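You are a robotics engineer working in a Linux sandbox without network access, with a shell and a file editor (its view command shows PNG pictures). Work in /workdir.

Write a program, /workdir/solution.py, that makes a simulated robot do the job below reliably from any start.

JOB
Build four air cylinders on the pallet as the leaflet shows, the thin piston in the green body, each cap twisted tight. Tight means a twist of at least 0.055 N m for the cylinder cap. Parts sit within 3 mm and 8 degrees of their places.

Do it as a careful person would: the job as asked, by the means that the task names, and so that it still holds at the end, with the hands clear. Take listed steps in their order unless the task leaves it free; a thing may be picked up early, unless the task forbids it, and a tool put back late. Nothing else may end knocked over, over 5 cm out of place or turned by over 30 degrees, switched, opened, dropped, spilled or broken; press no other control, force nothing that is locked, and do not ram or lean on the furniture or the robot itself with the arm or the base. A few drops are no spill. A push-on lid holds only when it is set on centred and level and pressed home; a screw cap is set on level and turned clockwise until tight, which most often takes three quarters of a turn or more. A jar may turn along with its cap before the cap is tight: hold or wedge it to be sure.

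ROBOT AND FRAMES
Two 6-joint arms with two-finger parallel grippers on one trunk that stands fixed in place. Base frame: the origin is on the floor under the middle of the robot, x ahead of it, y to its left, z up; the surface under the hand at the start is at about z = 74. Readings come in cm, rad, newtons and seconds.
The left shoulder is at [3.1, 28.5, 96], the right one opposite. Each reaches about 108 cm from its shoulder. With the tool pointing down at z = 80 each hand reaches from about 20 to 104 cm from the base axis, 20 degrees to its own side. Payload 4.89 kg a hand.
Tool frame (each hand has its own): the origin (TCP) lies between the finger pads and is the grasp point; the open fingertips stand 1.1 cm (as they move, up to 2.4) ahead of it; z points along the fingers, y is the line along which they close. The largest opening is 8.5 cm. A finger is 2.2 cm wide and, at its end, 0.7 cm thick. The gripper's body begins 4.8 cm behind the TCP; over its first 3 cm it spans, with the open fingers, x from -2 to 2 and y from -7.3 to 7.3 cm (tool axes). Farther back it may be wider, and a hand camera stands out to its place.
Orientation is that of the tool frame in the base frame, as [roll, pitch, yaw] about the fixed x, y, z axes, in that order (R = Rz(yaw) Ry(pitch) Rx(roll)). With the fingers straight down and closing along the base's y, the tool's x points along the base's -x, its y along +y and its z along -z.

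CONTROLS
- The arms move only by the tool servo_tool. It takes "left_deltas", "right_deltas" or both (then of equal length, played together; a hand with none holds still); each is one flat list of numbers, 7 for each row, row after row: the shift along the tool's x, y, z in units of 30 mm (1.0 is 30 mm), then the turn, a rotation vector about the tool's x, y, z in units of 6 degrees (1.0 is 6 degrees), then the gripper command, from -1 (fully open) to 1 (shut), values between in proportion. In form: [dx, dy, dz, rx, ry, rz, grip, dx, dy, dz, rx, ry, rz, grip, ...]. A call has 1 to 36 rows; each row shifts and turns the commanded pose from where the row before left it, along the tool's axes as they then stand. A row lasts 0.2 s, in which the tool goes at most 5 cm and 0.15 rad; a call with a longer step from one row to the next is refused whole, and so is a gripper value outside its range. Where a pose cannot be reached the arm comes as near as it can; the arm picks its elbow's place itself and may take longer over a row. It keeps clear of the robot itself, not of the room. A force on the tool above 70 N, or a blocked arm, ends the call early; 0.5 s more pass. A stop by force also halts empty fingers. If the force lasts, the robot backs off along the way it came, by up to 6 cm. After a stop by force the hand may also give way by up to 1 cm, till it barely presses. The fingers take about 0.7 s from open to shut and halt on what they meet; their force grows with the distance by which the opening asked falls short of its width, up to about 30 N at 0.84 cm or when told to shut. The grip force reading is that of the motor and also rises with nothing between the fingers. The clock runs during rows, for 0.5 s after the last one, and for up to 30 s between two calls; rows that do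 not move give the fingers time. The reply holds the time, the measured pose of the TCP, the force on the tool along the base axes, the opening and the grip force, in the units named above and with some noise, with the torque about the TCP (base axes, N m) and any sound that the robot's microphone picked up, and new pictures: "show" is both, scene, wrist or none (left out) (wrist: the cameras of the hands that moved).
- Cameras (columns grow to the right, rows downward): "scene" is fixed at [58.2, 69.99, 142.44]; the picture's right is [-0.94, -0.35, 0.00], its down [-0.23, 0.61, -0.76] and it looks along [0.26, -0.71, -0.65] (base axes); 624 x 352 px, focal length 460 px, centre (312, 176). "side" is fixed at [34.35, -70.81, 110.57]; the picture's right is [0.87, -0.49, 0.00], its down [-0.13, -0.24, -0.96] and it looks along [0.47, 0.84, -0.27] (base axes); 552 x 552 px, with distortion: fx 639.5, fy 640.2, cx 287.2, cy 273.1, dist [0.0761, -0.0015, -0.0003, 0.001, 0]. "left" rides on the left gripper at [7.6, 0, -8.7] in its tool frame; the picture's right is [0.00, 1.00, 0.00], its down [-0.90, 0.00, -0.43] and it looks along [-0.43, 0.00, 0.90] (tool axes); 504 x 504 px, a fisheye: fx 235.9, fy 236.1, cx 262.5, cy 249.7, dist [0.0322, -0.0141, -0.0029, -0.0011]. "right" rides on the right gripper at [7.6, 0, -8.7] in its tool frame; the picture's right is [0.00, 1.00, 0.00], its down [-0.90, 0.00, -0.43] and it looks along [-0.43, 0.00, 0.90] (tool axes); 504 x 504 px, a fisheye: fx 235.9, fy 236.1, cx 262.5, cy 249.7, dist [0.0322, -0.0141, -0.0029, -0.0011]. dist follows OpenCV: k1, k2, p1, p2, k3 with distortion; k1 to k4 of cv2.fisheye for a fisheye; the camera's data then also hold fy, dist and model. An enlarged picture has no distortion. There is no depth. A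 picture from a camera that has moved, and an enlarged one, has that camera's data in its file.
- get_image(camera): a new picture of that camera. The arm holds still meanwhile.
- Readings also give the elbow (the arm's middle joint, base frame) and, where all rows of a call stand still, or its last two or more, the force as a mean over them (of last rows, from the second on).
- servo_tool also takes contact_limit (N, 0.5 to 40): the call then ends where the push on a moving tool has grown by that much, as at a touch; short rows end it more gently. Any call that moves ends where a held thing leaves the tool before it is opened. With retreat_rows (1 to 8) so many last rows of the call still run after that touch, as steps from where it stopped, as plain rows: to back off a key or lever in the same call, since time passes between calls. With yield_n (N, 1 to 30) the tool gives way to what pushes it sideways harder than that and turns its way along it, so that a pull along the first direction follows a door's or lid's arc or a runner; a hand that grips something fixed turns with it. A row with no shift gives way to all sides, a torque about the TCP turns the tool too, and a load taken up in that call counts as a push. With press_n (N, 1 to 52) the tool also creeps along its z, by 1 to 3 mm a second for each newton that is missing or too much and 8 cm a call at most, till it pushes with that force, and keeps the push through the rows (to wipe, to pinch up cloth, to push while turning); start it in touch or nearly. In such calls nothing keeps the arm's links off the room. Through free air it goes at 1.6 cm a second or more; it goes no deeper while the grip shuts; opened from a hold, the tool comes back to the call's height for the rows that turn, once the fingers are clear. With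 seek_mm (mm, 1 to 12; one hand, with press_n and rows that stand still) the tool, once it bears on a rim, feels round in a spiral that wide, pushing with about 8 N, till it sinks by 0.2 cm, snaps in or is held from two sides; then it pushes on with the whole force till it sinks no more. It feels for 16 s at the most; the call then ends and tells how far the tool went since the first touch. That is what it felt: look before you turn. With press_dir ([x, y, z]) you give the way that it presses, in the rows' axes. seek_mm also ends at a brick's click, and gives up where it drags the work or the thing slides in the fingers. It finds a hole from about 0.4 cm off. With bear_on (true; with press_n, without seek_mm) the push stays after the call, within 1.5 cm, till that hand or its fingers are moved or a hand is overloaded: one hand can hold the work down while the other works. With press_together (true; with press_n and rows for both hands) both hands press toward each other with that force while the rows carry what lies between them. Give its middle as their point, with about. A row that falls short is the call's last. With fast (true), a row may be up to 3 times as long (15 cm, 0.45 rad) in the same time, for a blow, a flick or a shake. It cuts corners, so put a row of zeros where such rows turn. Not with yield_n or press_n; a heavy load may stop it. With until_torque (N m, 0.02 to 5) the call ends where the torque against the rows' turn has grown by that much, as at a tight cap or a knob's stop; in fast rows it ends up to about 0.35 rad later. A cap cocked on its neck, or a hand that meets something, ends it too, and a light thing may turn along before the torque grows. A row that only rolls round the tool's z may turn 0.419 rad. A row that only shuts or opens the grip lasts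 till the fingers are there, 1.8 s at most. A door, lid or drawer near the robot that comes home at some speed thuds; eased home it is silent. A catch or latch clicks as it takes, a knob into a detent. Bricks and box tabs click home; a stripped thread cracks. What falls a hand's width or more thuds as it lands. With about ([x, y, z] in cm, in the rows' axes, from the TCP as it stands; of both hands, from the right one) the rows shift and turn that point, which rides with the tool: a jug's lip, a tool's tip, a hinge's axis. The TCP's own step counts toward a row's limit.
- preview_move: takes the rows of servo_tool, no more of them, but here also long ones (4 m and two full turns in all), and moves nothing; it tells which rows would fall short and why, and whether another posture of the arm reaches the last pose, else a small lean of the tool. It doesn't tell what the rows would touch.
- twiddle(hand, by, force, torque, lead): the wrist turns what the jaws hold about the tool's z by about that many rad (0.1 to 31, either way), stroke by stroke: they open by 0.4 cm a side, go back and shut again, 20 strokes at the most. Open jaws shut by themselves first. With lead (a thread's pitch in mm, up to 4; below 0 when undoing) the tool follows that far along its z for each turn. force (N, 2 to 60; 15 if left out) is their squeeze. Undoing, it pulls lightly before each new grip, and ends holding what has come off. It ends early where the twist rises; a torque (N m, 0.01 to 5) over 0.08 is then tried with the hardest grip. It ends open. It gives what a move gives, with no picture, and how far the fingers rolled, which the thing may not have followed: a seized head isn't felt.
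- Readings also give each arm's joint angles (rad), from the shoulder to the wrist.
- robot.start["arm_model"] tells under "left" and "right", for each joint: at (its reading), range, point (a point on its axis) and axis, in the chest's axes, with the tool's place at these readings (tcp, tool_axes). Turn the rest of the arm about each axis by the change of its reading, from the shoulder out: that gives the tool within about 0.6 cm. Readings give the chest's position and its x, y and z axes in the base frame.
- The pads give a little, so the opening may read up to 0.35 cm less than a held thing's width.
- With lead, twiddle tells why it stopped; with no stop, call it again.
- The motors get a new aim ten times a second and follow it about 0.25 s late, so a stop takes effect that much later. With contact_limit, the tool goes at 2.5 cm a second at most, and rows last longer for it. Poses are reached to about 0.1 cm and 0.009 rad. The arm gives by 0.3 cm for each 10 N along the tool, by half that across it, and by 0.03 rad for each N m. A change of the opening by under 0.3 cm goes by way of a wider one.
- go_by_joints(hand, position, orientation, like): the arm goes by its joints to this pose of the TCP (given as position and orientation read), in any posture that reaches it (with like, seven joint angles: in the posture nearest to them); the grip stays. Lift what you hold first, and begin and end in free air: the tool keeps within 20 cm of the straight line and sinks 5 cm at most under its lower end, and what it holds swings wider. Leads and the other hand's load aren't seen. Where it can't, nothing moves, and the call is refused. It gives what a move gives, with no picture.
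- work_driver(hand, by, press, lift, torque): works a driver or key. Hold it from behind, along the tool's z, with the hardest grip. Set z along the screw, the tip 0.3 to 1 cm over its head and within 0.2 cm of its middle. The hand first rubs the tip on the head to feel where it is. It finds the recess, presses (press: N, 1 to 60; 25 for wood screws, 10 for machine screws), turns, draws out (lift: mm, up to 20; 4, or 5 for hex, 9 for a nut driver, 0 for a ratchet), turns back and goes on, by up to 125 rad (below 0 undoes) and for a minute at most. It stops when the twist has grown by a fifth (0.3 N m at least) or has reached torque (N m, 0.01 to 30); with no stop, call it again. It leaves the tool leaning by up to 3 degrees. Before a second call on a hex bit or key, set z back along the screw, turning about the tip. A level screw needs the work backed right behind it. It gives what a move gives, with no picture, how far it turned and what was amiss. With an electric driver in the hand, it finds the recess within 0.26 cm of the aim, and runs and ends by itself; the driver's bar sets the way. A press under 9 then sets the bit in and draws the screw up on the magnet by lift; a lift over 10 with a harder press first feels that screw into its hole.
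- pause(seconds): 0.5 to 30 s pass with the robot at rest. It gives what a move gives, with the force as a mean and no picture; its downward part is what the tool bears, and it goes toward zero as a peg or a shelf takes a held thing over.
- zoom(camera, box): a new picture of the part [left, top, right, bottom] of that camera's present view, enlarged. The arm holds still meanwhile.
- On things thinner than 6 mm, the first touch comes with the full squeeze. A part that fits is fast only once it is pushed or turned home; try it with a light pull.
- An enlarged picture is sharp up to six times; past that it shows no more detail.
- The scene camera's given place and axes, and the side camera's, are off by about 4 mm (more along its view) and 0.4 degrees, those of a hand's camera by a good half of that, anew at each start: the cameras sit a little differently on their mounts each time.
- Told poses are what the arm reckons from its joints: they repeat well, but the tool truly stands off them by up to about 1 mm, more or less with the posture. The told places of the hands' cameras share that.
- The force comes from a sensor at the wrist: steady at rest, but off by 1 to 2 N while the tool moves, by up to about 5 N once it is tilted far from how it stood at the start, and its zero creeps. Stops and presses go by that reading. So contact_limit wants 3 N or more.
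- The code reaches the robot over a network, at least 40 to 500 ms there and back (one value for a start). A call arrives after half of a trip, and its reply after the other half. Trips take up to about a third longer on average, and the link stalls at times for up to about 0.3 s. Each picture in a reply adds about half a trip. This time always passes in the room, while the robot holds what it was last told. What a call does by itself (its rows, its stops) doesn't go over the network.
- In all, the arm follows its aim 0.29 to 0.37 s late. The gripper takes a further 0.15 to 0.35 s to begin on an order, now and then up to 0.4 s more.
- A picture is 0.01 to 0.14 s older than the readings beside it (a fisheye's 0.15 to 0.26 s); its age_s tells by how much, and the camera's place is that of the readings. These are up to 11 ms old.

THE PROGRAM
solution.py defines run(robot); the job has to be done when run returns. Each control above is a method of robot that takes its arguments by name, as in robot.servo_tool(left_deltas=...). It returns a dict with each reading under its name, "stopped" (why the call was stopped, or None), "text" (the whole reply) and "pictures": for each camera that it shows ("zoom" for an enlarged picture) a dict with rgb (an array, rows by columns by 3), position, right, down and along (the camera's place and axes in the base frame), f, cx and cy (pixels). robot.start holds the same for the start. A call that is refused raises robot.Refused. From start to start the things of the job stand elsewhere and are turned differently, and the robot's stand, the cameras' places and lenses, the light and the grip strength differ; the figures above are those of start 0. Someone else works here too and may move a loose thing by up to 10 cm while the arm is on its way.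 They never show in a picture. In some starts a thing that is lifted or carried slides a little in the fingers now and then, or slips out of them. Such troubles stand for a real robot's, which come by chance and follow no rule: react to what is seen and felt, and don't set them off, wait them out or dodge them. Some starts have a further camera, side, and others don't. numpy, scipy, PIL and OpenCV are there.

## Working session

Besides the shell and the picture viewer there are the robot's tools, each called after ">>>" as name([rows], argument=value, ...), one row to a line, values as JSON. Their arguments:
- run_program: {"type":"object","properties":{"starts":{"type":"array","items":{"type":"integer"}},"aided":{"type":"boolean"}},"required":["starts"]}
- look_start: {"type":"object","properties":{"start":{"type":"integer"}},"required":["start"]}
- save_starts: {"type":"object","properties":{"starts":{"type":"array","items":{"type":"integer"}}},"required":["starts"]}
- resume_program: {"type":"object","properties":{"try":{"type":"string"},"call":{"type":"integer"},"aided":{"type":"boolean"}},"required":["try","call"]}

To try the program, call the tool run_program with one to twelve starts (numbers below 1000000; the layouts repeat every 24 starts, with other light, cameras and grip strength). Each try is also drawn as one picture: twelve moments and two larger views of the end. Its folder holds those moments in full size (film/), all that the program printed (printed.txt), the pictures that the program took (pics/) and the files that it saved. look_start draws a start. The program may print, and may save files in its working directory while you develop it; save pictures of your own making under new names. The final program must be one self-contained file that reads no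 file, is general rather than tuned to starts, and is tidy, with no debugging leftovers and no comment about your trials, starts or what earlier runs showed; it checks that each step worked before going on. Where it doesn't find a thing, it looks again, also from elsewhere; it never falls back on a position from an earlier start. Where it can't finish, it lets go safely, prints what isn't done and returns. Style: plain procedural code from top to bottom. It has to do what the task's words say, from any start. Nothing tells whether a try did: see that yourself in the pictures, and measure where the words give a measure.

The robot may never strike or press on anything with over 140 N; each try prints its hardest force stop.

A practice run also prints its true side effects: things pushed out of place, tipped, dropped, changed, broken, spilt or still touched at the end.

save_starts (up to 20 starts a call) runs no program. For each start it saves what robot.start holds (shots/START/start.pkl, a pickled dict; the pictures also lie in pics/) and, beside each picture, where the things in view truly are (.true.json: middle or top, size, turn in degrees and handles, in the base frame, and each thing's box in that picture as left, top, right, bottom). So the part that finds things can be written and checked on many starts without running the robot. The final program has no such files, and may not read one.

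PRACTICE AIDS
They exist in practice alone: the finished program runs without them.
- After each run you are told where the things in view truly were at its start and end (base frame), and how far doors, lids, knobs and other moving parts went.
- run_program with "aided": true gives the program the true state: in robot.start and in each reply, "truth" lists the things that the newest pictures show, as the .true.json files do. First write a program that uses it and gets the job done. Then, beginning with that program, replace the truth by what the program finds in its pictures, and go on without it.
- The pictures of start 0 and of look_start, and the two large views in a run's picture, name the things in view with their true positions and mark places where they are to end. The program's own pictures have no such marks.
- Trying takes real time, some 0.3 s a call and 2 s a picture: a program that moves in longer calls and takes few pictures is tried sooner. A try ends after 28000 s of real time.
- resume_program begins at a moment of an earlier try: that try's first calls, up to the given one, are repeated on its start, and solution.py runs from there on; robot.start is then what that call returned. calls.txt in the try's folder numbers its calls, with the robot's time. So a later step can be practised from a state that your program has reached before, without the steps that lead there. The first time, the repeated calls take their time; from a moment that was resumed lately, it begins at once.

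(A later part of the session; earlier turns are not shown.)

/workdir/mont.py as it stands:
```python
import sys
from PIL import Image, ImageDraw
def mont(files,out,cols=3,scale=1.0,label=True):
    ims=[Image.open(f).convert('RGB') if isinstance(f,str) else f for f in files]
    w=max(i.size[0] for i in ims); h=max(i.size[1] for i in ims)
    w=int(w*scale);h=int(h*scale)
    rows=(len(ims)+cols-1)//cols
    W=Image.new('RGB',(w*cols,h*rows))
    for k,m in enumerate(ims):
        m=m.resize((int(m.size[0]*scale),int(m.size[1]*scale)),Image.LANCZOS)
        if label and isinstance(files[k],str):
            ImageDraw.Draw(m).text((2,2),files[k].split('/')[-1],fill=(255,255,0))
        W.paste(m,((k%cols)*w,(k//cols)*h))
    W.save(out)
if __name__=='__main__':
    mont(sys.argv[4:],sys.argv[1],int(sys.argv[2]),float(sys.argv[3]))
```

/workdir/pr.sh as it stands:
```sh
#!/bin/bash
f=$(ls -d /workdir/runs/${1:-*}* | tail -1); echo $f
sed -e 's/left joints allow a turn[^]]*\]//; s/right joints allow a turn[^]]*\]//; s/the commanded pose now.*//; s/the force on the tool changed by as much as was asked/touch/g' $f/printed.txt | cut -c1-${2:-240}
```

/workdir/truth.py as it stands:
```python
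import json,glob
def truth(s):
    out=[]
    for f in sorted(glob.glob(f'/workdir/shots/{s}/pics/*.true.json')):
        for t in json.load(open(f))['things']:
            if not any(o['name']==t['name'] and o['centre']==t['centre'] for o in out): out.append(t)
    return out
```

```bash
cd /workdir/dev; cat p6_steps.py p7_run.py dbg.py off.py
```

```text
def overview(ys):
    """Pictures of the table from above, two from each of these places along it."""
    views = []
    for y in ys:
        hand = "left" if y > 0 else "right"
        use(hand)
        set_gap(hand, 8.5)
        axes = tool_axes(0, 5)
        travel(hand, np.array([76, y, 114]) - axes @ CAMERA_PLACE, axes)
        views += [look(hand, np.array([x, y, TABLE]), 15) for x in (70, 93)]
    note("overview", ys, [save(v, "tile") and 0 for v in views][0])
    return views


def contents_of(body):
    """What goes into a pocket, in its order."""
    return [body, "thin piston" if body == "green body" else "wide piston", "spring", "cap"]


def locate_pallet(views):
    """Find the pallet, which way round it stands, and so its pockets. Returns whether it was found."""
    position, axes, share = find_pallet(views)
    plan = plan_view(views, PALLET_TOP)
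    contrasts = [label_contrast(plan, position, axes @ turned(a)) for a in (0, np.pi)]
    note("pallet", position, share, contrasts)
    if share < 0.5 or max(contrasts) < 2 * min(contrasts):
        return False
    axes = axes @ turned(np.pi * np.argmax(contrasts))
    state["pallet"] = (position, axes)
    state["pockets"] = state["pockets"] or [{"wanted": contents_of(body), "contents": []} for _, _, body in POCKETS]
    for pocket, (x, y, _) in zip(state["pockets"], POCKETS):
        pocket["place"] = position + axes @ [x, y, 0]
    return True


def survey():
    """Find the pallet, the parts still needed and the obstacles; look again from elsewhere for what is missing."""
    views = []
    for ys in ((38, 14, -10, -32), (-42, -21, 2, 26, 46)):
        views += overview(ys)
        if not locate_pallet(views):
            continue
        needed = [kind for p in state["pockets"] for kind in p["wanted"][len(p["contents"]):]]
        state["leaflets"], state["parts"] = find_leaflets(views), []
        for kind in PARTS:
            if kind in needed:
                state["parts"] += find_parts(views, kind, state["parts"])[:needed.count(kind)]
        state["fixed"] = np.vstack([state["leaflets"], find_others(views, state["parts"])])
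        note("parts", " ".join("%s(%.0f,%.0f)" % (p["kind"][:4], *p["foot"][:2]) for p in state["parts"]))
        if len(state["parts"]) == len(needed):
            break
    if not state["pockets"]:
        raise Trouble("the pallet was not found")


def grip_height(kind):
    return PARTS[kind][0] - GRIPS[family(kind)][1]


def mouth_of(pocket):
    """The middle of the opening that takes a pocket's next part."""
    height = PARTS[pocket["wanted"][0]][0] - POCKET_DEPTH if pocket["contents"] else 0
    return np.array([*pocket["place"][:2], PALLET_TOP + height])


def plan_carry(kind, start, goal, steepest):
    """The hand and lean that best serve a part at both places: (room, hand, tilt, first yaw, second yaw)."""
    plans, gap = [], 2 * PARTS[kind][1] + 1.2
    for hand in SIDES:
        for tilt in np.arange(0, steepest + 1, 2.5):
            (first, yaw), (second, end_yaw) = (best_yaw(hand, p + grip_height(kind) * UP, tilt, gap) for p in (start, goal))
            least = min(first, second)
            merit = least + 0.2 * (first + second) - 0.02 * tilt + 0.002 * SIDES[hand] * (start[1] + goal[1])
            plans.append((merit, (least, hand, tilt, yaw, end_yaw)))
            if least >= 1.5:
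                break
    return max(plans, key=lambda plan: plan[0])[1]


def free_spot():
    """A free place on the table before the pallet, where both hands reach."""
    middle, posts = state["pallet"][0], obstacles()
    places = np.array([middle[0] - 13, middle[1], TABLE]) + grid(1.0, 3, 22, 0)
    apart = (np.linalg.norm(places[:, None, :2] - posts[:, :2], axis=2) - posts[:, 2]).min(axis=1)
    return places[np.argmax(np.minimum(apart, 6) - 0.05 * np.abs(places[:, 1]))]


def pick(hand, part, yaw, tilt):
    """Take a part from the table and lift it."""
    kind, foot = part["kind"], part["foot"]
    height, radius, _ = PARTS[kind]
    width = GRIPS[family(kind)][0]
    lift = grip_height(kind) * UP
    set_gap(hand, 2 * radius + 1.2)
    travel(hand, *tip_pose(foot + lift + HOVER * UP, yaw, tilt, width))
    for reach, above in ((1.0, height - lift[2] + 1.0), (0.2, 0.0)):
        view = look(hand, foot + 0.7 * height * UP, radius + reach + 0.9)
        foot, _, share = fit_part([view], kind, foot, np.eye(3), reach, UPRIGHT)
        note("  see", kind, foot[:2], "%.2f" % share, save(view, "pick") and "")
        if share < LEAST_SHARE[family(kind)]:
            state["parts"] = [p for p in state["parts"] if p is not part]
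            raise Trouble(f"the {kind} is not where it was")
        part["foot"] = foot
        aim, goal = state["aim"][hand], tip_pose(foot + lift + above * UP, yaw, tilt, width)
        if follow(hand, line(aim, goal, 0.5 if above else 0.3), contact_limit=4):
            note("  touch", tool_pose(hand)[0] - goal[0], reading(hand, "ft_force"))
            if np.linalg.norm(tool_pose(hand)[0] - goal[0]) > 0.2:
                raise Trouble(f"the hand touched something on its way to the {kind}")
    position, axes = tool_pose(hand)
    gap = set_gap(hand, max(width - 1.0, 0))
    note("  gap", gap, reading(hand, "gripper_force"), "err", position - goal[0])
    state["parts"] = [p for p in state["parts"] if p is not part]
    if abs(gap - width) > 0.25:
        raise Trouble(f"the fingers missed the {kind}")
    state["held"] = {"kind": kind, "foot": axes.T @ (foot - position) * [1, 0, 1], "axes": axes.T}
    move(hand, position + HOVER * UP, step=1.2)


def held_foot(hand):
    position, axes = tool_pose(hand)
    return position + axes @ state["held"]["foot"]


def see_held(hand, view):
    """Measure how the part sits in the fingers, and hide it in the picture."""
    held = state["held"]
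    height, radius, _ = PARTS[held["kind"]]
    position, axes = tool_pose(hand)
    foot, upright, share = fit_part([view], held["kind"], held_foot(hand), axes @ held["axes"], 0.2,
                                    (0.15, 0.1, 0.15, 0.03, 0.03))
    note("  held", foot - held_foot(hand), np.degrees(upright[:2, 2]).round(1), "%.2f" % share, "gap", view["gap"], end="")
    if share < LEAST_SHARE[family(held["kind"])]:
        raise Trouble(f"the {held['kind']} does not sit right in the fingers")
    held.update(foot=axes.T @ (foot - position), axes=axes.T @ upright)
    top = 0.45 if "piston" in held["kind"] else height
    outline = foot + np.vstack([ring("", radius + 0.06, z)[1] for z in (-0.03, top)]) @ upright.T
    cv2.fillConvexPoly(view["hidden"], cv2.convexHull(np.rint(project(view, outline)).astype(np.int32)), 255)


def see_mouth(view, pocket, reach):
    """Measure the middle of the opening that takes a pocket's next part."""
    mouth, spread = mouth_of(pocket), (1, 1, 0.05, 1e-4, 1e-4)
    if pocket["contents"]:
        height = PARTS[pocket["wanted"][0]][0] * UP
        place, _, share = fit_part([view], pocket["wanted"][0], mouth - height, np.eye(3), reach, spread)
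        place = place + height
    else:
        place, _ = best_shift(view, pocket_model, mouth, np.eye(3), grid(0.04, reach, reach, 0), 0.04)
        place, _, share = fit_model([view], pocket_model, place, np.eye(3), [*spread, 1e-4])
    note("  mouth", place - mouth, "%.2f" % share)
    if share < 0.5:
        raise Trouble("the pocket is not where it was")
    pocket["place"] = np.array([*place[:2], PALLET_TOP])
    return place


def bring_over(hand, point):
    """Bring the foot of the held part down to a point, each time by the same way, so that the arm's error repeats."""
    goal, axes = state["aim"][hand][0] + point - held_foot(hand), state["aim"][hand][1]
    way = np.array([[-0.3, -0.3, 0.5]] * 2 + [[0, 0, 0.5]] * 2 + [[0, 0, 0.25], [0, 0, 0]])
    for _ in range(4):
        if follow(hand, [(state["aim"][hand][0] + 0.3 * UP, axes)] + [(goal + w, axes) for w in way], settle=0):
            raise Trouble("the hand was stopped over the pocket")
        miss = held_foot(hand) - point
        note("  miss", miss, end="")
        if np.linalg.norm(miss[:2]) < 0.03:
            break
        goal = goal - miss


def let_go(hand):
    set_gap(hand, float(reading(hand, "finger_gap")) + 1.0)
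    state["held"] = None
    rise(hand, HOVER)


def sink(hand, mouth, eye, least, most):
    """Lower the held part into an opening, trying round about where it meets the rim. Returns whether it went in.

    A rim met higher or lower than expected lies that much nearer or farther along the line of sight.
    """
    for attempt, aside in enumerate(([0, 0, 0], [0, 0, 0], [-0.05, 0, 0], [0.05, 0, 0])):
        bring_over(hand, mouth + state["aim"][hand][1] @ aside + 0.15 * UP)
        lower(hand, most + 0.15)
        depth = mouth[2] - held_foot(hand)[2]
        note("\n  sunk", held_foot(hand) - mouth, reading(hand, "ft_force"))
        if 0.15 < depth < least:
            lower(hand, most - depth, limit=9)
            depth = mouth[2] - held_foot(hand)[2]
            note("  pushed", held_foot(hand) - mouth, reading(hand, "ft_force"))
        if depth > least:
            return True
        if attempt == 0:
            mouth = mouth - np.clip(depth, -0.15, 0.15) * (eye - mouth) / (eye - mouth)[2]
    return False


def insert(hand, pocket, yaw, tilt):
    """Put the held part into a pocket or into the body there."""
    kind = state["held"]["kind"]
    least, most = {"body": (POCKET_DEPTH - 0.2, POCKET_DEPTH + 0.3), "cap": (CAP_SKIRT - 0.15, CAP_SKIRT + 0.3)}.get(
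        family(kind), (0.4, grip_height(kind) + 0.2))
    axes = tool_axes(yaw, tilt)
    travel(hand, mouth_of(pocket) + HOVER * UP - axes @ state["held"]["foot"], axes)
    for attempt in range(4):
        view = look(hand, (mouth_of(pocket) + held_foot(hand)) / 2 + 0.5 * UP, 3.2 if attempt else 4.2)
        note("", save(view, "ins") and "", end="")
        see_held(hand, view)
        mouth = see_mouth(view, pocket, 0.25 if attempt else 0.9)
        if attempt and sink(hand, mouth, view["eye"], least, most):
            break
        move(hand, state["aim"][hand][0] + mouth + 0.8 * UP - held_foot(hand), step=1.0)
    else:
        raise Trouble(f"the {kind} would not go in")
    if kind == "cap":
        twist(hand, mouth_of(pocket), 25, 6)
    elif family(kind) != "body":
        rise(hand, 0.1)
    let_go(hand)
    pocket["contents"].append(kind)
    note("", save(look(hand, mouth_of(pocket), 3.0), "done") and "", end="")


def set_down(hand, spot, yaw, tilt):
    """Stand the held part on the table."""
    kind, axes = state["held"]["kind"], tool_axes(yaw, tilt)
    travel(hand, spot + HOVER * UP - axes @ state["held"]["foot"], axes)
    lower(hand, HOVER - 0.7, 0.5) or lower(hand, 1.5)
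    state["parts"].append({"kind": kind, "foot": np.array([*held_foot(hand)[:2], TABLE])})
    let_go(hand)


def torque_about(hand, point):
    """The torque (N m) on the tool about the upright through a point."""
    lever = (tool_pose(hand)[0] - point) / 100
    return (reading(hand, "ft_torque") + np.cross(lever, reading(hand, "ft_force")))[2]


def twist(hand, middle, degrees, force):
    """Press down and turn clockwise about the upright through middle. Returns the torque that is left standing."""
    push = {"press_n": force, "press_dir": unit(GIVE * -state["aim"][hand][1][2]).tolist()}
    follow(hand, [state["aim"][hand]], settle=8, **push)
    before = torque_about(hand, middle)
    note("  pressed", tool_pose(hand)[0], reading(hand, "ft_force"), "%.3f" % before, end="")
    (aim, axes), stands = state["aim"][hand], tool_pose(hand)[0]
    turns = [turned(-a) for a in np.radians(np.arange(2.5, degrees + 1, 2.5))]
    stopped = follow(hand, [(middle + turn @ (stands - middle) + turn @ (aim - stands), turn @ axes) for turn in turns], settle=4, **push)
    note("  turned", tool_pose(hand)[0], reading(hand, "ft_force"), "%.3f" % torque_about(hand, middle), stopped)
    return torque_about(hand, middle) - before


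def tighten(pocket):
    """Turn a cap home with the fingertips on its top: their push keeps the body from turning along."""
    top, gap, sweep = mouth_of(pocket) + (PARTS["cap"][0] - CAP_SKIRT) * UP, 2.3, 60
    plans = [(*best_yaw(hand, top, tilt, gap, -sweep), hand, tilt) for hand in SIDES for tilt in range(0, 26, 5)]
    least, yaw, hand, tilt = max(plans, key=lambda p: p[0] - 0.03 * p[3] + 0.05 * (p[2] == state["hand"]))
    note("tighten", least, yaw, hand, tilt)
    use(hand)
    set_gap(hand, gap)
    for force in (42, 50, 50):
        position, axes = tip_pose(top, yaw, tilt, gap)
        position -= axes[:, 0] * (0.9 - 0.02 * tilt if tilt else 0)
        travel(hand, position + HOVER * UP, axes)
        view = look(hand, top, 3.2)
        foot, upright, share = fit_part([view], "cap", top - PARTS["cap"][0] * UP, np.eye(3), 0.5, (1, 1, 0.5, 0.05, 0.05))
        note("  cap", foot + PARTS["cap"][0] * UP - top, np.degrees(upright[:2, 2]).round(1), "%.2f" % share, save(view, "cap") and "")
        shift = (foot - top) * [1, 1, 0]
        move(hand, position + shift + 0.7 * UP, step=1.5)
        if not lower(hand, 1.3):
            raise Trouble("the fingertips found no cap")
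        note("  touch", tool_pose(hand)[0] - position)
        torque = twist(hand, top + shift, sweep, force)
        rise(hand, HOVER)
        if torque > TWIST:
            pocket["tight"] = True
            return
    raise Trouble("the cap did not come tight")


def add_part(pocket, kind):
    """Fetch a part and put it in, by way of the table where no one hand serves both places."""
    if not any(p["kind"] == kind for p in state["parts"]):
        survey()
    for _ in range(2):
        part = max((p for p in state["parts"] if p["kind"] == kind), key=lambda p: p["foot"][1], default=None)
        if part is None:
            raise Trouble(f"no {kind} was found")
        plan, spot = plan_carry(kind, part["foot"], mouth_of(pocket), 22.5), None
        if plan[0] < 0.8:
            detour = plan_carry(kind, part["foot"], free_spot(), 40)
            if min(detour[0], plan_carry(kind, free_spot(), mouth_of(pocket), 22.5)[0]) > plan[0] + 0.3:
                plan, spot = detour, free_spot()
        least, hand, tilt, yaw, end_yaw = plan
        note("ADD", kind, part["foot"][:2].round(1), "->", mouth_of(pocket)[:2].round(1), "room %.1f" % least, hand, "tilt", tilt, "yaws", yaw, end_yaw, "via", spot, "t", state["now"]["time"])
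        if least < -0.3:
            raise Trouble(f"the {kind} cannot be reached")
        use(hand)
        pick(hand, part, yaw, tilt)
        if spot is None:
            return insert(hand, pocket, end_yaw, tilt)
        set_down(hand, spot, end_yaw, tilt)
    raise Trouble(f"the {kind} cannot be brought to its pocket")


def recover():
    """After a failed step: go up, and stand what the hand still holds on the table."""
    hand, held = state["hand"], state["held"]
    if held and abs(reading(hand, "finger_gap") - GRIPS[family(held["kind"])][0]) < 0.3:
        rise(hand, max(0, CARRY_HEIGHT - 2 - tool_pose(hand)[0][2]))
        spot, tilt = free_spot(), np.degrees(np.arcsin(-state["aim"][hand][1][2, 0]))
        set_down(hand, spot, best_yaw(hand, spot + UP, tilt, 5.2)[1], tilt)
    else:
        state["held"] = None
        set_gap(hand, max(float(reading(hand, "finger_gap")), 5.2))
        rise(hand, max(0, CARRY_HEIGHT - 2 - tool_pose(hand)[0][2]))


def persist(step, *arguments):
    """Do a step, and try it again after trouble."""
    for attempt in range(5):
        try:
            return step(*arguments)
        except Trouble as trouble:
            print(f"Trouble: {trouble}.")
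            note("", snap("trouble"), end="")
            recover()
    raise Trouble("one step failed again and again")


def run(robot):
    begin(robot)
    try:
        for hand in SIDES:
            use(hand)
            for y in (20, 12, 28):
                travel(hand, np.array([60, y * SIDES[hand], 102.0]), tool_axes(0, 0))
                if calibrate(hand):
                    break
        survey()
        for layer in range(4):
            for pocket in sorted(state["pockets"], key=lambda p: -p["place"][1]):
                persist(add_part, pocket, pocket["wanted"][layer])
                if layer == 3:
                    persist(tighten, pocket)
    except Trouble as trouble:
        print(f"Not done: {trouble}.")
    park(state["hand"])


import pickle
np.set_printoptions(precision=3, suppress=True, linewidth=200)
def extra(r):
    return " | ".join(l for l in r["text"].split("\n") if not l.startswith(("time", "left_", "right_", "chest")))[:420]
def st(h, tag=""):
    r = state["now"]; p, R = tool_pose(h)
    print(tag, "t=%.1f" % r["time"], "p", p, "aim-p", (state["aim"][h][0] - p).round(2), "rpy", np.degrees(r[h + "_orientation"]).round(1), "F", r[h + "_ft_force"], "T", r[h + "_ft_torque"], "gap", r[h + "_finger_gap"], "gf", r[h + "_gripper_force"], extra(r))
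COUNT=[0]
def note(*a, **k): print(*[x for x in a if not (isinstance(x, str) and x == "")], **k)
def save(v, name):
    COUNT[0]+=1
    d={k: (x.astype(np.uint8) if k == "rgb" else x) for k, x in v.items() if k not in CHANNELS}
    d["meta"]=dict(hand=state.get("hand"), held=state.get("held"), pose=tool_pose(state["hand"]) if state.get("hand") else None, pockets=state.get("pockets"), parts=state.get("parts"), time=state["now"]["time"],
        state={k: x for k, x in state.items() if k not in ("robot", "now", "lens")} if name in ("done", "mark") else None)
    pickle.dump(d, open("%03d_%s.pkl" % (COUNT[0], name), "wb"))
    print("#%d" % COUNT[0], end=" ") if name != "tile" else None
    return v
def snap(name):
    for c in ("scene", state["hand"]):
        r = state["robot"].get_image(camera=c); COUNT[0]+=1
        cv2.imwrite("%03d_%s_%s.png" % (COUNT[0], name, c), r["pictures"][c]["rgb"][..., ::-1])
    return "#%d" % COUNT[0]
def truths():
    out = []
    for c in ("scene", "left", "right"):
        for t in state["robot"].get_image(camera=c).get("truth", []):
            if not any(o["name"] == t["name"] and o["centre"] == t["centre"] for o in out): out.append(t)
    return out
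def tfind(name, P, cam="left"):
    T = state["robot"].get_image(camera=cam)["truth"]
    t = min([t for t in T if name in t["name"]], key=lambda t: np.linalg.norm(np.array(t["centre"][:2]) - P[:2]))
    return t
def restore(robot, run, pkl, call_no=None):
    "set the state up as it was when a view was saved (resumed runs)"
    import re
    begin(robot)
    m = pickle.load(open("/workdir/runs/%s/%s" % (run, pkl), "rb"))["meta"]
    for k in m.get("state", {}): state[k] = m["state"][k]
    return m
import pickle,sys,os,glob
_d=os.path.dirname(os.path.abspath(__file__))
for _f in sorted(glob.glob(_d+'/p[0-9]_*.py')): exec(compile(open(_f).read(),_f,'exec'))
np.set_printoptions(precision=3, suppress=True, linewidth=200)
from PIL import Image
sys.path.insert(0,_d+'/..')
from mont import mont
def lv(f,h,mount=None,toolframe=False):
    pic,last=pickle.load(open(f,'rb')); mp,ma=mount or (CAMERA_PLACE,CAMERA_AXES)
    p,R=np.array(last[h+'_position']),Rotation.from_euler('xyz',last[h+'_orientation']).as_matrix()
    if toolframe: p,R=np.zeros(3),np.eye(3)
    return dict(rgb=pic['rgb'].astype(np.float32),eye=p+R@mp,axes=R@ma,f=pic['f'],centre=np.array([pic['cx'],pic['cy']]),gap=last[h+'_finger_gap'],last=last,p=p,R=R)
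def mountof(D,h,gs=(5,2)):
    r=mount_from_fingers([lv(f'{D}/fing_{h}_{g}.pkl',h,toolframe=True) for g in gs]); return r[:2],r[2]
def draw(v,model,p,R,scale=1):
    im=cv2.resize(v['rgb'].astype(np.uint8),None,fx=scale,fy=scale)
    for name,pts,U,N in placed(v,model,p,R):
        if not len(U): continue
        o,s=find_edges(channel(v,name),U,N,2)
        for u,a,b in zip(U,o,s): cv2.circle(im,tuple(int(round(c)) for c in (u+.5)*scale-.5),1,(0,255,0) if abs(a)<1.3 and b>.9 else (255,0,255),-1)
    return Image.fromarray(im)
def ld(f):
    v=pickle.load(open(f,'rb')); v['rgb']=v['rgb'].astype(np.float32); return v
def pil(v): return Image.fromarray(v['rgb'].astype(np.uint8))
from truth import truth
def oldtiles(s):
    D=f'/workdir/runs/008_start{s}'; M={h:mountof(D,h)[0] for h in ('left','right')}; V=[]
    for f in sorted(glob.glob(D+'/tile*.pkl')):
        h='right' if '_-19' in f else 'left'; v=lv(f,h,M[h]); v['hidden']=finger_mask(v,v['p'],v['R'],v['gap']); V.append(v)
    return V

def tiles(s):
    if s<24: return oldtiles(s)
    return [ld(f) for f in sorted(glob.glob(f'/workdir/runs/018_start{s}/tile*.pkl'))]
SS=(24,25,2,27,28,29,6,31,32,33,10,11)
```

```bash
cd /workdir; ./pr.sh 021_start26 200 | grep -v "^  miss" | sed -n 1,175p | cut -c1-200 | grep -n -E "ADD|Trouble|sunk|pushed|tighten|cap|pressed|touch|held" | cut -c1-190 | head -120
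```

```text
10:parts oran(70,34) oran(63,35) gree(78,32) cap(76,-4) cap(68,-4) cap(85,-7) cap(69,-12) silv(65,22) wide(84,32) wide(78,41) wide(68,8) thin(71,22) spri(70,13) spri(64,5) spri(70,1) spri(62
11:ADD orange body [63.4 35.4] -> [83.6 19.6] room 1.5 left tilt 0.0 yaws 0 0 via None t 52.6
15:#11   held [ 0.026 -0.008 -0.049] [0.  0.2] 0.70 gap 3.97  mouth [-0.062 -0.058  0.   ] 1.00
16:#12   held [ 0.025 -0.003 -0.02 ] [-0.1  0.2] 0.64 gap 3.97  mouth [ 0.027  0.032 -0.   ] 1.00
17:  sunk [0.06  0.089 0.02 ] [-0.3  0.4  0.9]
18:  sunk [ 0.061 -0.021 -0.65 ] [0.1 0.2 1.4]
19:#13 ADD green body [78.3 32.1] -> [77.  19.2] room 1.5 left tilt 0.0 yaws 0 0 via None t 129.5
23:#16   held [-0.012  0.002 -0.014] [-0.2 -0.1] 0.65 gap 3.99  mouth [-0.011 -0.027 -0.001] 1.00
24:#17   held [ 0.017  0.002 -0.013] [-0.4 -0.2] 0.66 gap 3.99  mouth [-0.024  0.001 -0.   ] 1.00
25:  sunk [-0.006  0.008 -0.575] [0.2 0.1 1.2]
26:#18 ADD silver body [65.4 21.9] -> [84.3  8. ] room 1.5 left tilt 0.0 yaws 0 0 via None t 163.6
30:#21   held [ 0.016 -0.005 -0.02 ] [ 0. -0.] 0.63 gap 3.97  mouth [-0.065  0.011 -0.   ] 1.00
31:#22   held [ 0.028  0.003 -0.02 ] [-0.6 -0.1] 0.65 gap 3.97  mouth [-0.023  0.015 -0.001] 1.00
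32:  sunk [ 0.009  0.026 -0.662] [-1.   0.7  3.1]
33:#23 ADD orange body [69.6 33.7] -> [77.7  7.6] room 1.5 left tilt 0.0 yaws 0 0 via None t 195.1
37:#26   held [ 0.039 -0.004 -0.019] [0.2 0.1] 0.63 gap 3.99  mouth [-0.077  0.04  -0.001] 1.00
38:#27   held [ 0.022 -0.007 -0.022] [-0.1  0.3] 0.62 gap 3.99  mouth [0.022 0.001 0.002] 1.00
39:  sunk [ 0.04   0.029 -0.635] [-0.2  0.6  1. ]
40:#28 ADD wide piston [78.3 41.2] -> [83.6 19.5] room 1.5 left tilt 0.0 yaws 50 0 via None t 228.0
44:#31   held [-0.014  0.007  0.003] [-0.3 -0.3] 0.79 gap 0.76  mouth [ 0.053  0.006 -0.003] 0.93
45:#32   held [ 0.006 -0.004 -0.011] [-0.5 -0.4] 0.87 gap 0.76  mouth [0.003 0.002 0.001] 0.80
46:  sunk [-0.03  -0.021 -1.5  ] [-0.3  0.8  1. ]
47:#33 ADD thin piston [71. 22.] -> [77.  19.2] room 1.5 left tilt 0.0 yaws 0 0 via None t 261.0
51:#36   held [ 0.019  0.006 -0.027] [-0.5  0.2] 0.89 gap 0.76  mouth [-0.018 -0.043  0.01 ] 0.92
52:#37   held [ 0.021 -0.001 -0.015] [-0.9  0.1] 0.97 gap 0.76  mouth [-0.013  0.008  0.009] 0.79
53:  sunk [-0.027  0.011 -1.501] [-0.4  0.9  2.5]
54:#38 ADD wide piston [83.9 32.2] -> [84.2  8.1] room 1.5 left tilt 0.0 yaws 0 0 via None t 298.5
58:#41   held [-0.029  0.019 -0.006] [-0.3  0.4] 0.86 gap 0.71  mouth [-0.002  0.015 -0.007] 0.94
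59:#42   held [ 0.013  0.003 -0.016] [-0.5  0.4] 0.89 gap 0.71  mouth [-0.002 -0.     0.002] 0.74
60:  sunk [ 0.039 -0.028 -1.504] [-0.3  0.1  1.3]
61:#43 ADD wide piston [67.6  8.3] -> [77.6  7.7] room 1.5 left tilt 0.0 yaws 0 0 via None t 330.7
65:#46   held [ 0.003 -0.001 -0.014] [0.1 0.3] 1.00 gap 0.71  mouth [ 0.027  0.031 -0.008] 0.92
66:#47   held [ 0.005  0.001 -0.005] [-0.   0.3] 0.84 gap 0.71  mouth [-0.001  0.004  0.002] 0.80
67:  sunk [-0.006  0.041 -1.562] [-0.4  0.4  2.8]
68:#48 ADD spring [62.3 14.9] -> [83.6 19.6] room 1.5 left tilt 0.0 yaws 0 0 via None t 368.2
72:#51   held [-0.032  0.008  0.036] [ 0.2 -0.4] 0.71 gap 1.47  mouth [-0.012 -0.022 -0.003] 0.93
73:#52   held [-0.012 -0.001  0.025] [ 0.1 -0.5] 0.57 gap 1.47  mouth [-0.025 -0.006 -0.   ] 0.81
74:  sunk [-0.023 -0.034 -0.929] [-0.5  0.3  0.9]
75:#53 ADD spring [70.1 12.6] -> [76.9 19.1] room 1.5 left tilt 0.0 yaws 0 0 via None t 406.6
79:#56   held [-0.041 -0.001 -0.006] [ 0.3 -0. ] 0.66 gap 1.47  mouth [0.003 0.017 0.014] 0.89
80:#57   held [-0.     0.005  0.009] [ 0.3 -0.1] 0.75 gap 1.47  mouth [-0.002  0.001  0.001] 0.66
81:  sunk [-0.027  0.017 -0.938] [-0.1  0.7  2.1]
82:#58 ADD spring [64.5  4.6] -> [84.2  8.1] room 1.5 left tilt 0.0 yaws 0 0 via None t 439.1
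86:#61   held [-0.022 -0.019  0.025] [0.4 0.5] 0.76 gap 1.47  mouth [-0.014 -0.001 -0.007] 0.94
87:#62   held [-0.011 -0.006  0.016] [0.4 0.8] 0.77 gap 1.47  mouth [-0.009 -0.015 -0.002] 0.86
88:  sunk [-0.005 -0.05  -1.056] [-0.1  0.7  1.2]
89:#63 ADD spring [69.8  1.5] -> [77.6  7.7] room 1.5 left tilt 0.0 yaws 0 0 via None t 477.6
93:#66   held [-0.043 -0.002  0.006] [ 0.3 -0. ] 0.75 gap 1.47  mouth [-0.013 -0.001 -0.01 ] 0.92
94:#67   held [-0.014  0.     0.011] [0.7 0.1] 0.59 gap 1.47  mouth [ 0.006  0.02  -0.003] 0.84
95:  sunk [ 0.038  0.024 -0.97 ] [-0.1  0.6  2.7]
96:#68 ADD cap [75.6 -4.1] -> [83.6 19.5] room 1.5 left tilt 0.0 yaws 0 0 via None t 510.9
97:#69   see cap [75.547 -4.117] 0.77
98:#70   see cap [75.567 -4.135] 0.80
100:#71   held [-0.009 -0.002  0.014] [-0.2  0.1] 0.73 gap 3.99  mouth [0.024 0.031 0.   ] 0.88
101:#72   held [-0.    -0.     0.005] [-0.2  0.2] 0.71 gap 3.99  mouth [-0.01   0.003  0.001] 1.00
102:  sunk [-0.044  0.    -0.311] [-0.1 -0.1  0.6]
103:  pressed [83.63 19.55 82.25] [-0.6  0.2  5.9] -0.020  turned [83.63 19.55 82.23] [-1.2  0.6  5.8] -0.020 None
104:#73 tighten 1.5 30 left 0
105:#74   cap [-0.002 -0.016  0.044] [0.1 0.1] 0.73
106:  touch [ 0.028 -0.036  0.029]
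107:  pressed [83.67 19.49 82.68] [-7.6  0.9 42.3] -0.023  turned [83.61 19.4  82.68] [-3.   4.7 41.2] 0.026 None
108:#75   cap [-0.033 -0.105  0.053] [0.1 0. ] 0.73
109:  touch [-0.112 -0.056  0.009]
110:  pressed [83.65 19.42 82.66] [-8.9  3.  49.7] -0.051  turned [83.63 19.4  82.66] [-3.7  7.3 50. ] 0.022 None
111:#76   cap [ 0.038 -0.127  0.021] [0.1 0.1] 0.75
112:  touch [ 0.058 -0.136  0.019]
113:  pressed [83.82 19.39 82.66] [-9.   0.9 50.3] -0.052  turned [83.74 19.35 82.67] [-5.2  5.2 50.4] 0.011 None
114:Trouble: the cap did not come tight.
115:#78tighten 1.5 30 left 0
116:#79   cap [ 0.08  -0.148  0.052] [ 0.1 -0. ] 0.73
117:  touch [ 0.098 -0.176 -0.001]
118:  pressed [83.82 19.35 82.69] [-5.7  1.  41.5] -0.042  turned [83.74 19.3  82.67] [-2.5  4.6 41.8] 0.010 None
119:#80   cap [ 0.127 -0.176  0.039] [0. 0.] 0.76
120:  touch [ 0.148 -0.196  0.019]
121:  pressed [83.91 19.32 82.67] [-8.2  1.  50.1] -0.053  turned [83.81 19.31 82.68] [-1.9  5.  48.3] 0.002 None
122:#81   cap [ 0.176 -0.172  0.037] [ 0.1 -0. ] 0.74
123:  touch [ 0.188 -0.226  0.019]
124:  pressed [83.94 19.27 82.65] [-8.1  1.4 50.2] -0.037  turned [83.87 19.23 82.67] [-5.3  7.2 48.9] 0.008 None
125:Trouble: the cap did not come tight.
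126:#83tighten 1.5 30 left 0
127:#84   cap [ 0.257 -0.165  0.04 ] [ 0.1 -0. ] 0.72
128:  touch [ 0.328 -0.196  0.029]
129:  pressed [84.06 19.34 82.68] [-5.6  1.  41.6] -0.031  turned [83.99 19.23 82.66] [-2.1  4.8 41. ] 0.012 None
130:#85   cap [ 0.306 -0.223  0.049] [ 0.2 -0. ] 0.75
131:  touch [ 0.318 -0.296  0.049]
132:  pressed [84.07 19.23 82.66] [-9.1  1.2 50.6] -0.058  turned [84.   19.24 82.66] [-5.3  5.4 50.4] 0.009 None
133:#86   cap [ 0.376 -0.275  0.036] [ 0.2 -0. ] 0.73
134:  touch [ 0.358 -0.306  0.049]
135:  pressed [84.13 19.23 82.66] [-8.2  1.6 50.9] -0.072  turned [84.06 19.19 82.67] [-3.   7.7 49.3] 0.043 None
136:ADD cap [68.  -4.5] -> [76.9 19.1] room 1.5 left tilt 0.0 yaws 0 0 via None t 749.8
137:#87   see cap [67.888 -4.466] 0.78
138:#88   see cap [67.892 -4.444] 0.80
140:#89   held [-0.001 -0.003  0.001] [-0.1 -0.4] 0.59 gap 3.99  mouth [0.515 0.059 0.   ] 0.76
141:#90   held [0.008 0.006 0.001] [-0.3 -0.4] 0.59 gap 3.99  mouth [0.007 0.02  0.002] 0.70
142:  sunk [ 0.011  0.007 -0.267] [0.4 0.3 1.6]
143:  pressed [77.5  19.2  82.02] [-0.5  0.3  6.3] -0.020  turned [77.54 19.18 81.99] [-0.8  0.9  6.1] -0.029 None
144:#91 tighten 1.5 30 left 0
145:#92   cap [ 0.084 -0.015  0.092] [ 0.1 -0. ] 0.77
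146:  touch [ 0.038 -0.006  0.099]
147:  pressed [77.56 19.17 82.41] [-10.3   2.8  41.8] -0.043  turned [77.52 19.15 82.4 ] [-3.5  5.7 41.8] 0.007 None
148:#93   cap [ 0.03  -0.063  0.102] [ 0.1 -0. ] 0.80
149:  touch [ 0.048 -0.076  0.079]
150:  pressed [77.66 19.12 82.4 ] [-8.7  2.  51.1] -0.049  turned [77.57 19.07 82.4 ] [-2.5  6.3 49.4] 0.013 None
151:#94   cap [ 0.061 -0.082  0.093] [0.1 0.1] 0.77
152:  touch [ 0.088 -0.096  0.069]
153:  pressed [77.67 19.08 82.4 ] [-8.8  1.2 50.7] -0.053  turned [77.59 19.03 82.43] [-5.6  6.2 51.5] -0.011 None
154:Trouble: the cap did not come tight.
155:#96tighten 1.5 30 left 0
156:#97   cap [ 0.087 -0.08   0.106] [0.1 0. ] 0.78
157:  touch [ 0.108 -0.116  0.069]
158:  pressed [77.68 19.06 82.43] [-6.6  0.7 42.9] -0.054  turned [77.59 19.04 82.42] [-2.5  5.9 42.3] -0.009 None
159:#98   cap [ 0.14  -0.113  0.115] [ 0.1 -0. ] 0.78
160:  touch [ 0.168 -0.146  0.069]
161:  pressed [77.76 19.02 82.4 ] [-8.3  1.5 50.2] -0.064  turned [77.69 18.99 82.41] [-4.6  5.8 50.2] 0.010 None
162:#99   cap [ 0.16  -0.131  0.104] [0.1 0. ] 0.76
163:  touch [ 0.148 -0.116  0.069]
164:  pressed [77.74 19.05 82.4 ] [-9.5  1.4 50.5] -0.062  turned [77.7  19.04 82.4 ] [-6.1  7.8 50.2] 0.014 None
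165:Trouble: the cap did not come tight.
166:#101tighten 1.5 30 left 0
167:#102   cap [ 0.247 -0.157  0.099] [0. 0.] 0.78
```

```bash
cd /workdir; ls runs; for n in 013 014 015; do ./pr.sh $n 230 | tail -32; done
```

```text
002_start0
003_start2
004_start0
005_start0
006_start0
007_start1
008_start10
008_start11
008_start2
008_start6
009_start2
010_start2
011_start2
012_start2
013_start2
014_start2
015_start2
016_start2
017_start2
018_start24
018_start25
018_start27
018_start28
018_start29
018_start31
018_start32
018_start33
019_start26
020_start26
021_start26
021_start35
grip 10 z 82.27 yaw 130 F [-1.1, 0.2, 8.5] Tz 0.02 gap 4.02 body [84.3, 8.1, 78.7] -72 cap [84.3, 8.1, 79.9] -52 tilt 0 rel 20 
free z 82.93 yaw -160 F [-0.5, -0.5, -0.9] Tz -0.01 gap 2.26 body [84.3, 8.1, 78.7] -72 cap [84.3, 8.1, 80.0] -52 tilt 0 rel 20 
touch z 82.81 yaw -160 F [-0.4, -0.1, 0.9] Tz -0.01 gap 2.26 body [84.3, 8.1, 78.7] -72 cap [84.3, 8.1, 80.0] -52 tilt 0 rel 20  | stopped in row 4 (left hand): touch; 
tips 10 z 82.78 yaw -166 F [-2.0, 0.1, 10.2] Tz 0.02 gap 2.26 body [84.3, 8.1, 78.7] -78 cap [84.3, 8.1, 79.9] -58 tilt 0 rel 20 
tips 10 z 82.78 yaw -172 F [-2.7, 0.5, 10.7] Tz 0.03 gap 2.26 body [84.3, 8.1, 78.7] -83 cap [84.3, 8.1, 79.9] -64 tilt 0 rel 19 
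tips 15 z 82.77 yaw -177 F [-3.5, 1.1, 15.7] Tz 0.03 gap 2.3 body [84.3, 8.0, 78.7] -89 cap [84.3, 8.0, 79.9] -69 tilt 0 rel 20 
tips 15 z 82.77 yaw 177 F [-4.0, 1.2, 16.1] Tz 0.05 gap 2.3 body [84.3, 8.1, 78.7] -95 cap [84.3, 8.1, 79.9] -75 tilt 0 rel 20 
tips 20 z 82.76 yaw 171 F [-5.1, 0.9, 18.9] Tz 0.01 gap 2.3 body [84.3, 8.1, 78.7] -99 cap [84.3, 8.1, 79.9] -80 tilt 0 rel 19 
tips 20 z 82.76 yaw 166 F [-4.6, 0.7, 21.8] Tz 0.05 gap 2.3 body [84.3, 8.0, 78.7] -105 cap [84.3, 8.0, 79.9] -86 tilt 0 rel 19 
tips 25 z 82.74 yaw 160 F [-5.7, 2.0, 24.7] Tz 0.07 gap 2.3 body [84.4, 8.0, 78.6] -111 cap [84.4, 8.0, 79.9] -91 tilt 0 rel 20 
tips 25 z 82.74 yaw 154 F [-6.1, 1.7, 24.8] Tz 0.07 gap 2.3 body [84.4, 8.0, 78.6] -116 cap [84.4, 8.0, 79.9] -96 tilt 0 rel 20 
tips 30 z 82.73 yaw 149 F [-5.3, 1.7, 29.5] Tz 0.06 gap 2.38 body [84.4, 8.0, 78.6] -121 cap [84.4, 8.0, 79.9] -102 tilt 0 rel 19 
tips 30 z 82.73 yaw 143 F [-4.4, 1.7, 29.5] Tz 0.07 gap 2.38 body [84.4, 8.0, 78.6] -127 cap [84.4, 8.0, 79.9] -108 tilt 0 rel 19 
tips 40 z 82.72 yaw 137 F [-7.0, 4.1, 39.7] Tz 0.09 gap 2.42 body [84.4, 8.0, 78.6] -132 cap [84.4, 8.0, 79.9] -113 tilt 1 rel 19 
tips 40 z 82.69 yaw 132 F [-6.3, 3.6, 40.3] Tz 0.1 gap 2.46 body [84.4, 8.0, 78.6] -138 cap [84.4, 8.0, 79.9] -118 tilt 0 rel 20 
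tips 50 z 82.67 yaw 126 F [-8.0, 4.7, 50.6] Tz 0.14 gap 2.54 body [84.4, 8.0, 78.6] -144 cap [84.4, 8.0, 79.9] -124 tilt 1 rel 20 
tips 50 z 82.68 yaw 120 F [-5.3, 3.7, 49.4] Tz 0.11 gap 2.5 body [84.4, 8.0, 78.6] -149 cap [84.4, 8.0, 79.9] -130 tilt 1 rel 19 
undo 50 z 82.68 yaw 120 F [-6.6, 3.6, 50.6] Tz -0.07 gap 2.5 body [84.4, 8.0, 78.6] -149 cap [84.4, 8.0, 79.9] -129 tilt 1 rel 20 
undo 50 z 82.67 yaw 121 F [-7.5, 4.1, 51.1] Tz -0.03 gap 2.54 body [84.4, 7.9, 78.6] -148 cap [84.4, 7.9, 79.9] -128 tilt 1 rel 20 
undo 50 z 82.68 yaw 123 F [-7.5, 5.1, 51.7] Tz -0.05 gap 2.5 body [84.4, 7.9, 78.6] -147 cap [84.4, 7.9, 79.9] -127 tilt 1 rel 20 
undo 50 z 82.68 yaw 124 F [-5.3, 3.2, 48.7] Tz -0.06 gap 2.5 body [84.4, 7.9, 78.6] -147 cap [84.4, 7.9, 79.9] -126 tilt 1 rel 21 
undo 50 z 82.68 yaw 125 F [-5.9, 1.9, 50.7] Tz -0.09 gap 2.5 body [84.4, 7.9, 78.6] -146 cap [84.4, 7.9, 79.9] -125 tilt 1 rel 21 
undo 50 z 82.68 yaw 126 F [-5.8, 3.8, 50.6] Tz -0.06 gap 2.5 body [84.4, 7.9, 78.6] -145 cap [84.4, 7.9, 79.9] -124 tilt 1 rel 21 
undo 50 z 82.68 yaw 127 F [-6.2, 2.0, 50.4] Tz -0.05 gap 2.54 body [84.4, 7.9, 78.6] -144 cap [84.4, 7.9, 79.9] -122 tilt 1 rel 22 
undo 50 z 82.68 yaw 128 F [-5.7, 3.0, 50.6] Tz -0.03 gap 2.5 body [84.5, 7.9, 78.6] -143 cap [84.4, 7.9, 79.9] -121 tilt 1 rel 22 
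undo 50 z 82.68 yaw 129 F [-6.2, 1.6, 50.1] Tz -0.05 gap 2.54 body [84.5, 7.9, 78.6] -142 cap [84.4, 7.9, 79.9] -120 tilt 1 rel 22 
undo 50 z 82.70 yaw 131 F [-5.6, 3.3, 50.2] Tz -0.06 gap 2.5 body [84.5, 7.9, 78.6] -142 cap [84.5, 7.9, 79.9] -119 tilt 1 rel 23 
undo 50 z 82.70 yaw 132 F [-5.8, 1.7, 50.9] Tz -0.1 gap 2.54 body [84.5, 7.9, 78.6] -141 cap [84.5, 7.9, 79.9] -118 tilt 1 rel 23 
undo 50 z 82.70 yaw 133 F [-5.7, 2.6, 49.6] Tz -0.05 gap 2.54 body [84.5, 7.9, 78.6] -140 cap [84.5, 7.9, 79.9] -117 tilt 1 rel 23 
undo 50 z 82.70 yaw 134 F [-6.0, 2.5, 49.8] Tz -0.06 gap 2.54 body [84.5, 7.9, 78.6] -139 cap [84.5, 7.9, 79.9] -115 tilt 1 rel 24 
undo 50 z 82.70 yaw 135 F [-6.3, 1.3, 49.7] Tz -0.12 gap 2.54 body [84.5, 7.9, 78.6] -138 cap [84.5, 7.9, 79.9] -114 tilt 1 rel 24 
lift z 82.79 yaw 135 F [0.2, -0.8, 0.1] Tz -0.02 gap 2.26 body [84.4, 8.0, 78.7] -138 cap [84.4, 8.0, 80.0] -114 tilt 0 rel 24  | stopped in row 11 (left hand): the held thing left the tool; the commanded pose is now the measured 
/workdir/runs/014_start2
start z 82.70 yaw 131 F [-6.1, 3.5, 40.2] Tz 0.08 gap 2.46 body [84.4, 8.0, 78.6] -138 cap [84.4, 8.0, 79.9] -118 tilt 0 rel 20 taken
carried z 95.04 yaw 162 F [0.0, -0.4, -1.1] Tz -0.02 gap 3.98 body [66.0, 4.0, 91.4] -123 cap [66.0, 4.0, 92.7] -92 tilt 0 rel 31 
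None
None
None
holder t=186.7 p [66.01 -6.2  91.08] aim-p [-0.04  5.44 -0.13] rpy [ 128.5   87.9 -143.4] F [-0.6, 0.0, 0.4] T [-0.13, 0.03, -0.13] gap 3.04 gf 0.1 
left t=186.7 p [66.02  4.04 94.99] aim-p [-0.04 -0.01  0.03] rpy [-179.9   -0.3  162.4] F [-0.2, -1.1, -0.3] T [0.17, -0.03, -0.01] gap 3.98 gf 29.3 
zero [np.float64(-0.02), np.float64(-0.01), np.float64(-0.01)]
0.7 -17.2:-0.01/-0.11 -16.5:-0.01/-0.16 -15.6:-0.01/-0.15 -15.1:0.00/-0.17 -14.2:-0.01/-0.23 -13.7:0.00/-0.21 -13.1:0.00/-0.18 -12.1:-0.01/-0.14 -11.6:-0.01/-0.18 -10.7:-0.02/-0.16 -10.2:0.00/-0.11 -9.5:0.00/-0.17 -8.6:-0.01/-0.15
    body [66.1, 4.0, 91.4] -114 cap [66.1, 4.0, 92.7] -83 tilt 0 rel 31
2 -6.0:0.00/-0.18 -3.9:-0.01/-0.22 -2.2:-0.01/-0.16 0.1:0.00/-0.14 2.0:0.00/-0.13 4.1:-0.01/-0.12
    body [66.1, 4.1, 91.4] -101 cap [66.1, 4.1, 92.7] -71 tilt 0 rel 30
-2 2.0:0.00/-0.14 -0.0:0.00/-0.21 -2.0:-0.01/-0.14 -3.9:-0.01/-0.20 -6.1:-0.01/-0.15 -7.8:-0.01/-0.17
    body [66.1, 4.0, 91.4] -113 cap [66.1, 4.0, 92.7] -83 tilt 0 rel 30
-0.7 -8.7:0.00/-0.13 -9.2:0.00/-0.15 -10.1:-0.01/-0.12 -10.6:-0.01/-0.11 -11.2:-0.01/-0.14 -12.2:0.00/-0.14 -12.7:0.01/-0.14 -13.6:-0.01/-0.15 -14.1:-0.01/-0.14 -14.7:-0.01/-0.13 -15.7:0.00/-0.11 -16.2:0.00/-0.14 -17.1:-0.01/-0.17
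    body [66.1, 4.0, 91.4] -123 cap [66.1, 4.0, 92.7] -93 tilt 0 rel 30
-1 -18.8:-0.01/-0.14 -19.8:0.00/-0.14 -20.8:0.00/-0.17 -21.7:-0.01/-0.17 -22.7:-0.01/-0.18 -23.7:0.00/-0.13 -24.7:-0.01/-0.14 -25.7:0.00/-0.16 -26.7:0.00/-0.17 -27.7:0.00/-0.16 -28.7:0.00/-0.12 -29.7:0.00/-0.11
    body [66.1, 4.0, 91.4] -136 cap [66.1, 4.0, 92.7] -105 tilt 0 rel 31
-2 -31.9:-0.02/-0.16 -33.7:-0.01/-0.10 -35.8:0.00/-0.07 -37.9:0.00/-0.14 -39.6:0.00/-0.16 -41.9:0.00/-0.12 -43.6:0.00/-0.11 -45.6:-0.01/-0.06 -47.7:-0.01/-0.08 -49.9:-0.03/-0.08
    body [66.1, 4.0, 91.4] -156 cap [66.1, 4.0, 92.7] -125 tilt 0 rel 31
/workdir/runs/015_start2
start z 82.70 yaw 131 F [-6.1, 3.5, 40.2] Tz 0.08 gap 2.46 body [84.4, 8.0, 78.6] -138 cap [84.4, 8.0, 79.9] -118 tilt 0 rel 20 taken
carried z 96.99 yaw 90 F [0.2, -0.6, -0.2] Tz -0.01 gap 3.94 body [72.0, 0.0, 93.3] 162 cap [72.0, 0.0, 94.6] -167 tilt 0 rel 31 
None
None
None
holder t=191.6 p [70.89 -0.81 92.81] aim-p [-0.03  0.05  0.03] rpy [ 179.4   80.1 -145.7] F [-0.2, -1.9, 0.3] T [-0.12, 0.09, -0.18] gap 3.98 gf 29.6 
left t=191.6 p [71.97  0.07 96.99] aim-p [ 0.03 -0.06  0.01] rpy [179.9  -0.3  90.3] F [-1.0, 1.9, -0.3] T [0.13, 0.03, 0.0] gap 3.94 gf 28.8 
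zero [np.float64(0.0), np.float64(0.0), np.float64(0.0)]
0.7 -89.2:-0.02/-0.05 -88.7:-0.04/-0.08 -87.9:-0.05/0.01 -87.4:-0.03/-0.03 -86.3:-0.03/0.09 -85.9:-0.01/0.05 -84.9:-0.04/-0.02 -84.5:-0.05/-0.03 -83.6:-0.02/0.01 -83.1:-0.02/0.00 -82.1:-0.03/0.01 -81.6:-0.01/0.01 -81.1:-0.01/-0.07
    body [72.0, 0.0, 93.3] 162 cap [72.0, 0.0, 94.6] -158 tilt 0 rel 40
2 -78.2:-0.02/-0.05 -76.1:0.01/0.00 -74.0:-0.01/0.01 -72.1:-0.02/-0.04 -70.0:0.00/-0.02 -68.1:-0.01/-0.07
    body [72.0, 0.0, 93.3] 162 cap [72.0, 0.0, 94.6] -146 tilt 0 rel 52
-2 -70.2:-0.01/0.08 -71.9:-0.01/0.00 -74.0:-0.01/-0.08 -76.0:0.01/-0.05 -78.1:0.00/-0.01 -80.0:0.02/-0.04
    body [72.0, 0.0, 93.3] 162 cap [72.0, 0.0, 94.6] -157 tilt 0 rel 41
-0.7 -80.5:0.01/0.03 -81.4:0.00/-0.04 -81.9:0.01/-0.01 -82.9:0.02/-0.02 -83.3:0.03/-0.02 -84.3:0.02/-0.06 -84.8:0.02/-0.04 -85.8:0.02/-0.03 -86.3:0.03/0.01 -86.7:0.03/0.01 -87.7:0.02/-0.05 -88.5:0.04/0.02 -88.9:0.03/-0.04 -90.0:0.
    body [72.0, 0.0, 93.3] 162 cap [72.0, 0.0, 94.6] -167 tilt 0 rel 31
-1 -91.1:0.02/-0.10 -91.9:0.03/-0.05 -92.8:0.04/-0.09 -93.7:0.04/-0.06 -94.8:0.03/-0.05 -95.7:0.05/-0.06 -96.6:0.04/-0.09 -97.6:0.05/-0.09 -98.9:0.02/0.05 -99.8:0.04/-0.01 -100.8:0.04/0.01 -101.6:0.10/-0.04
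    body [72.0, 0.0, 93.3] 162 cap [72.0, 0.0, 94.6] -179 tilt 0 rel 19
-2 -103.1:0.44/-0.40 -105.6:0.49/-0.43 -107.9:0.50/-0.45 -110.0:0.41/-0.36 -112.2:0.39/-0.30 -114.1:0.33/-0.18 -115.9:0.39/-0.33 -117.7:0.42/-0.43 -119.9:0.46/-0.45 -121.8:0.49/-0.42
    body [72.0, 0.0, 93.3] 144 cap [72.0, 0.0, 94.6] 163 tilt 0 rel 19
```

```bash
cd /workdir/dev; ls -la e*.py; cat e11.py
```

```text
-rw-r--r-- 1 agent agent 1654 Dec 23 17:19 e1.py
-rw-r--r-- 1 agent agent  236 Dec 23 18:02 e10.py
-rw-r--r-- 1 agent agent  318 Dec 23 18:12 e11.py
-rw-r--r-- 1 agent agent  549 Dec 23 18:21 e12.py
-rw-r--r-- 1 agent agent  502 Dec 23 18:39 e13.py
-rw-r--r-- 1 agent agent  834 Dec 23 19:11 e14.py
-rw-r--r-- 1 agent agent 1761 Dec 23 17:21 e2.py
-rw-r--r-- 1 agent agent 1145 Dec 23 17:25 e3.py
-rw-r--r-- 1 agent agent 2064 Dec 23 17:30 e4.py
-rw-r--r-- 1 agent agent 1429 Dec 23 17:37 e5.py
-rw-r--r-- 1 agent agent 2174 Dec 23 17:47 e6.py
-rw-r--r-- 1 agent agent 1952 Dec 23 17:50 e7.py
-rw-r--r-- 1 agent agent 1167 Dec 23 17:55 e8.py
-rw-r--r-- 1 agent agent  624 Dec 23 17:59 e9.py
def run(robot):
    begin(robot); h='left'; state['grip'][h]=1-2*2.3/8.5; B=np.array([84.35,8.04,77.41]); brief(h,'start',B)
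    g=tool_pose(h)[0]+UP*3
    while move(h,g,step=.3): print('again')
    state['aim'][h]=tool_pose(h); st(h,'lifted')
    gauge(h,B,80.35,[(.35,26),(-.35,30),(-1,2),(.35,26),(2,12),(-1,36)])
```

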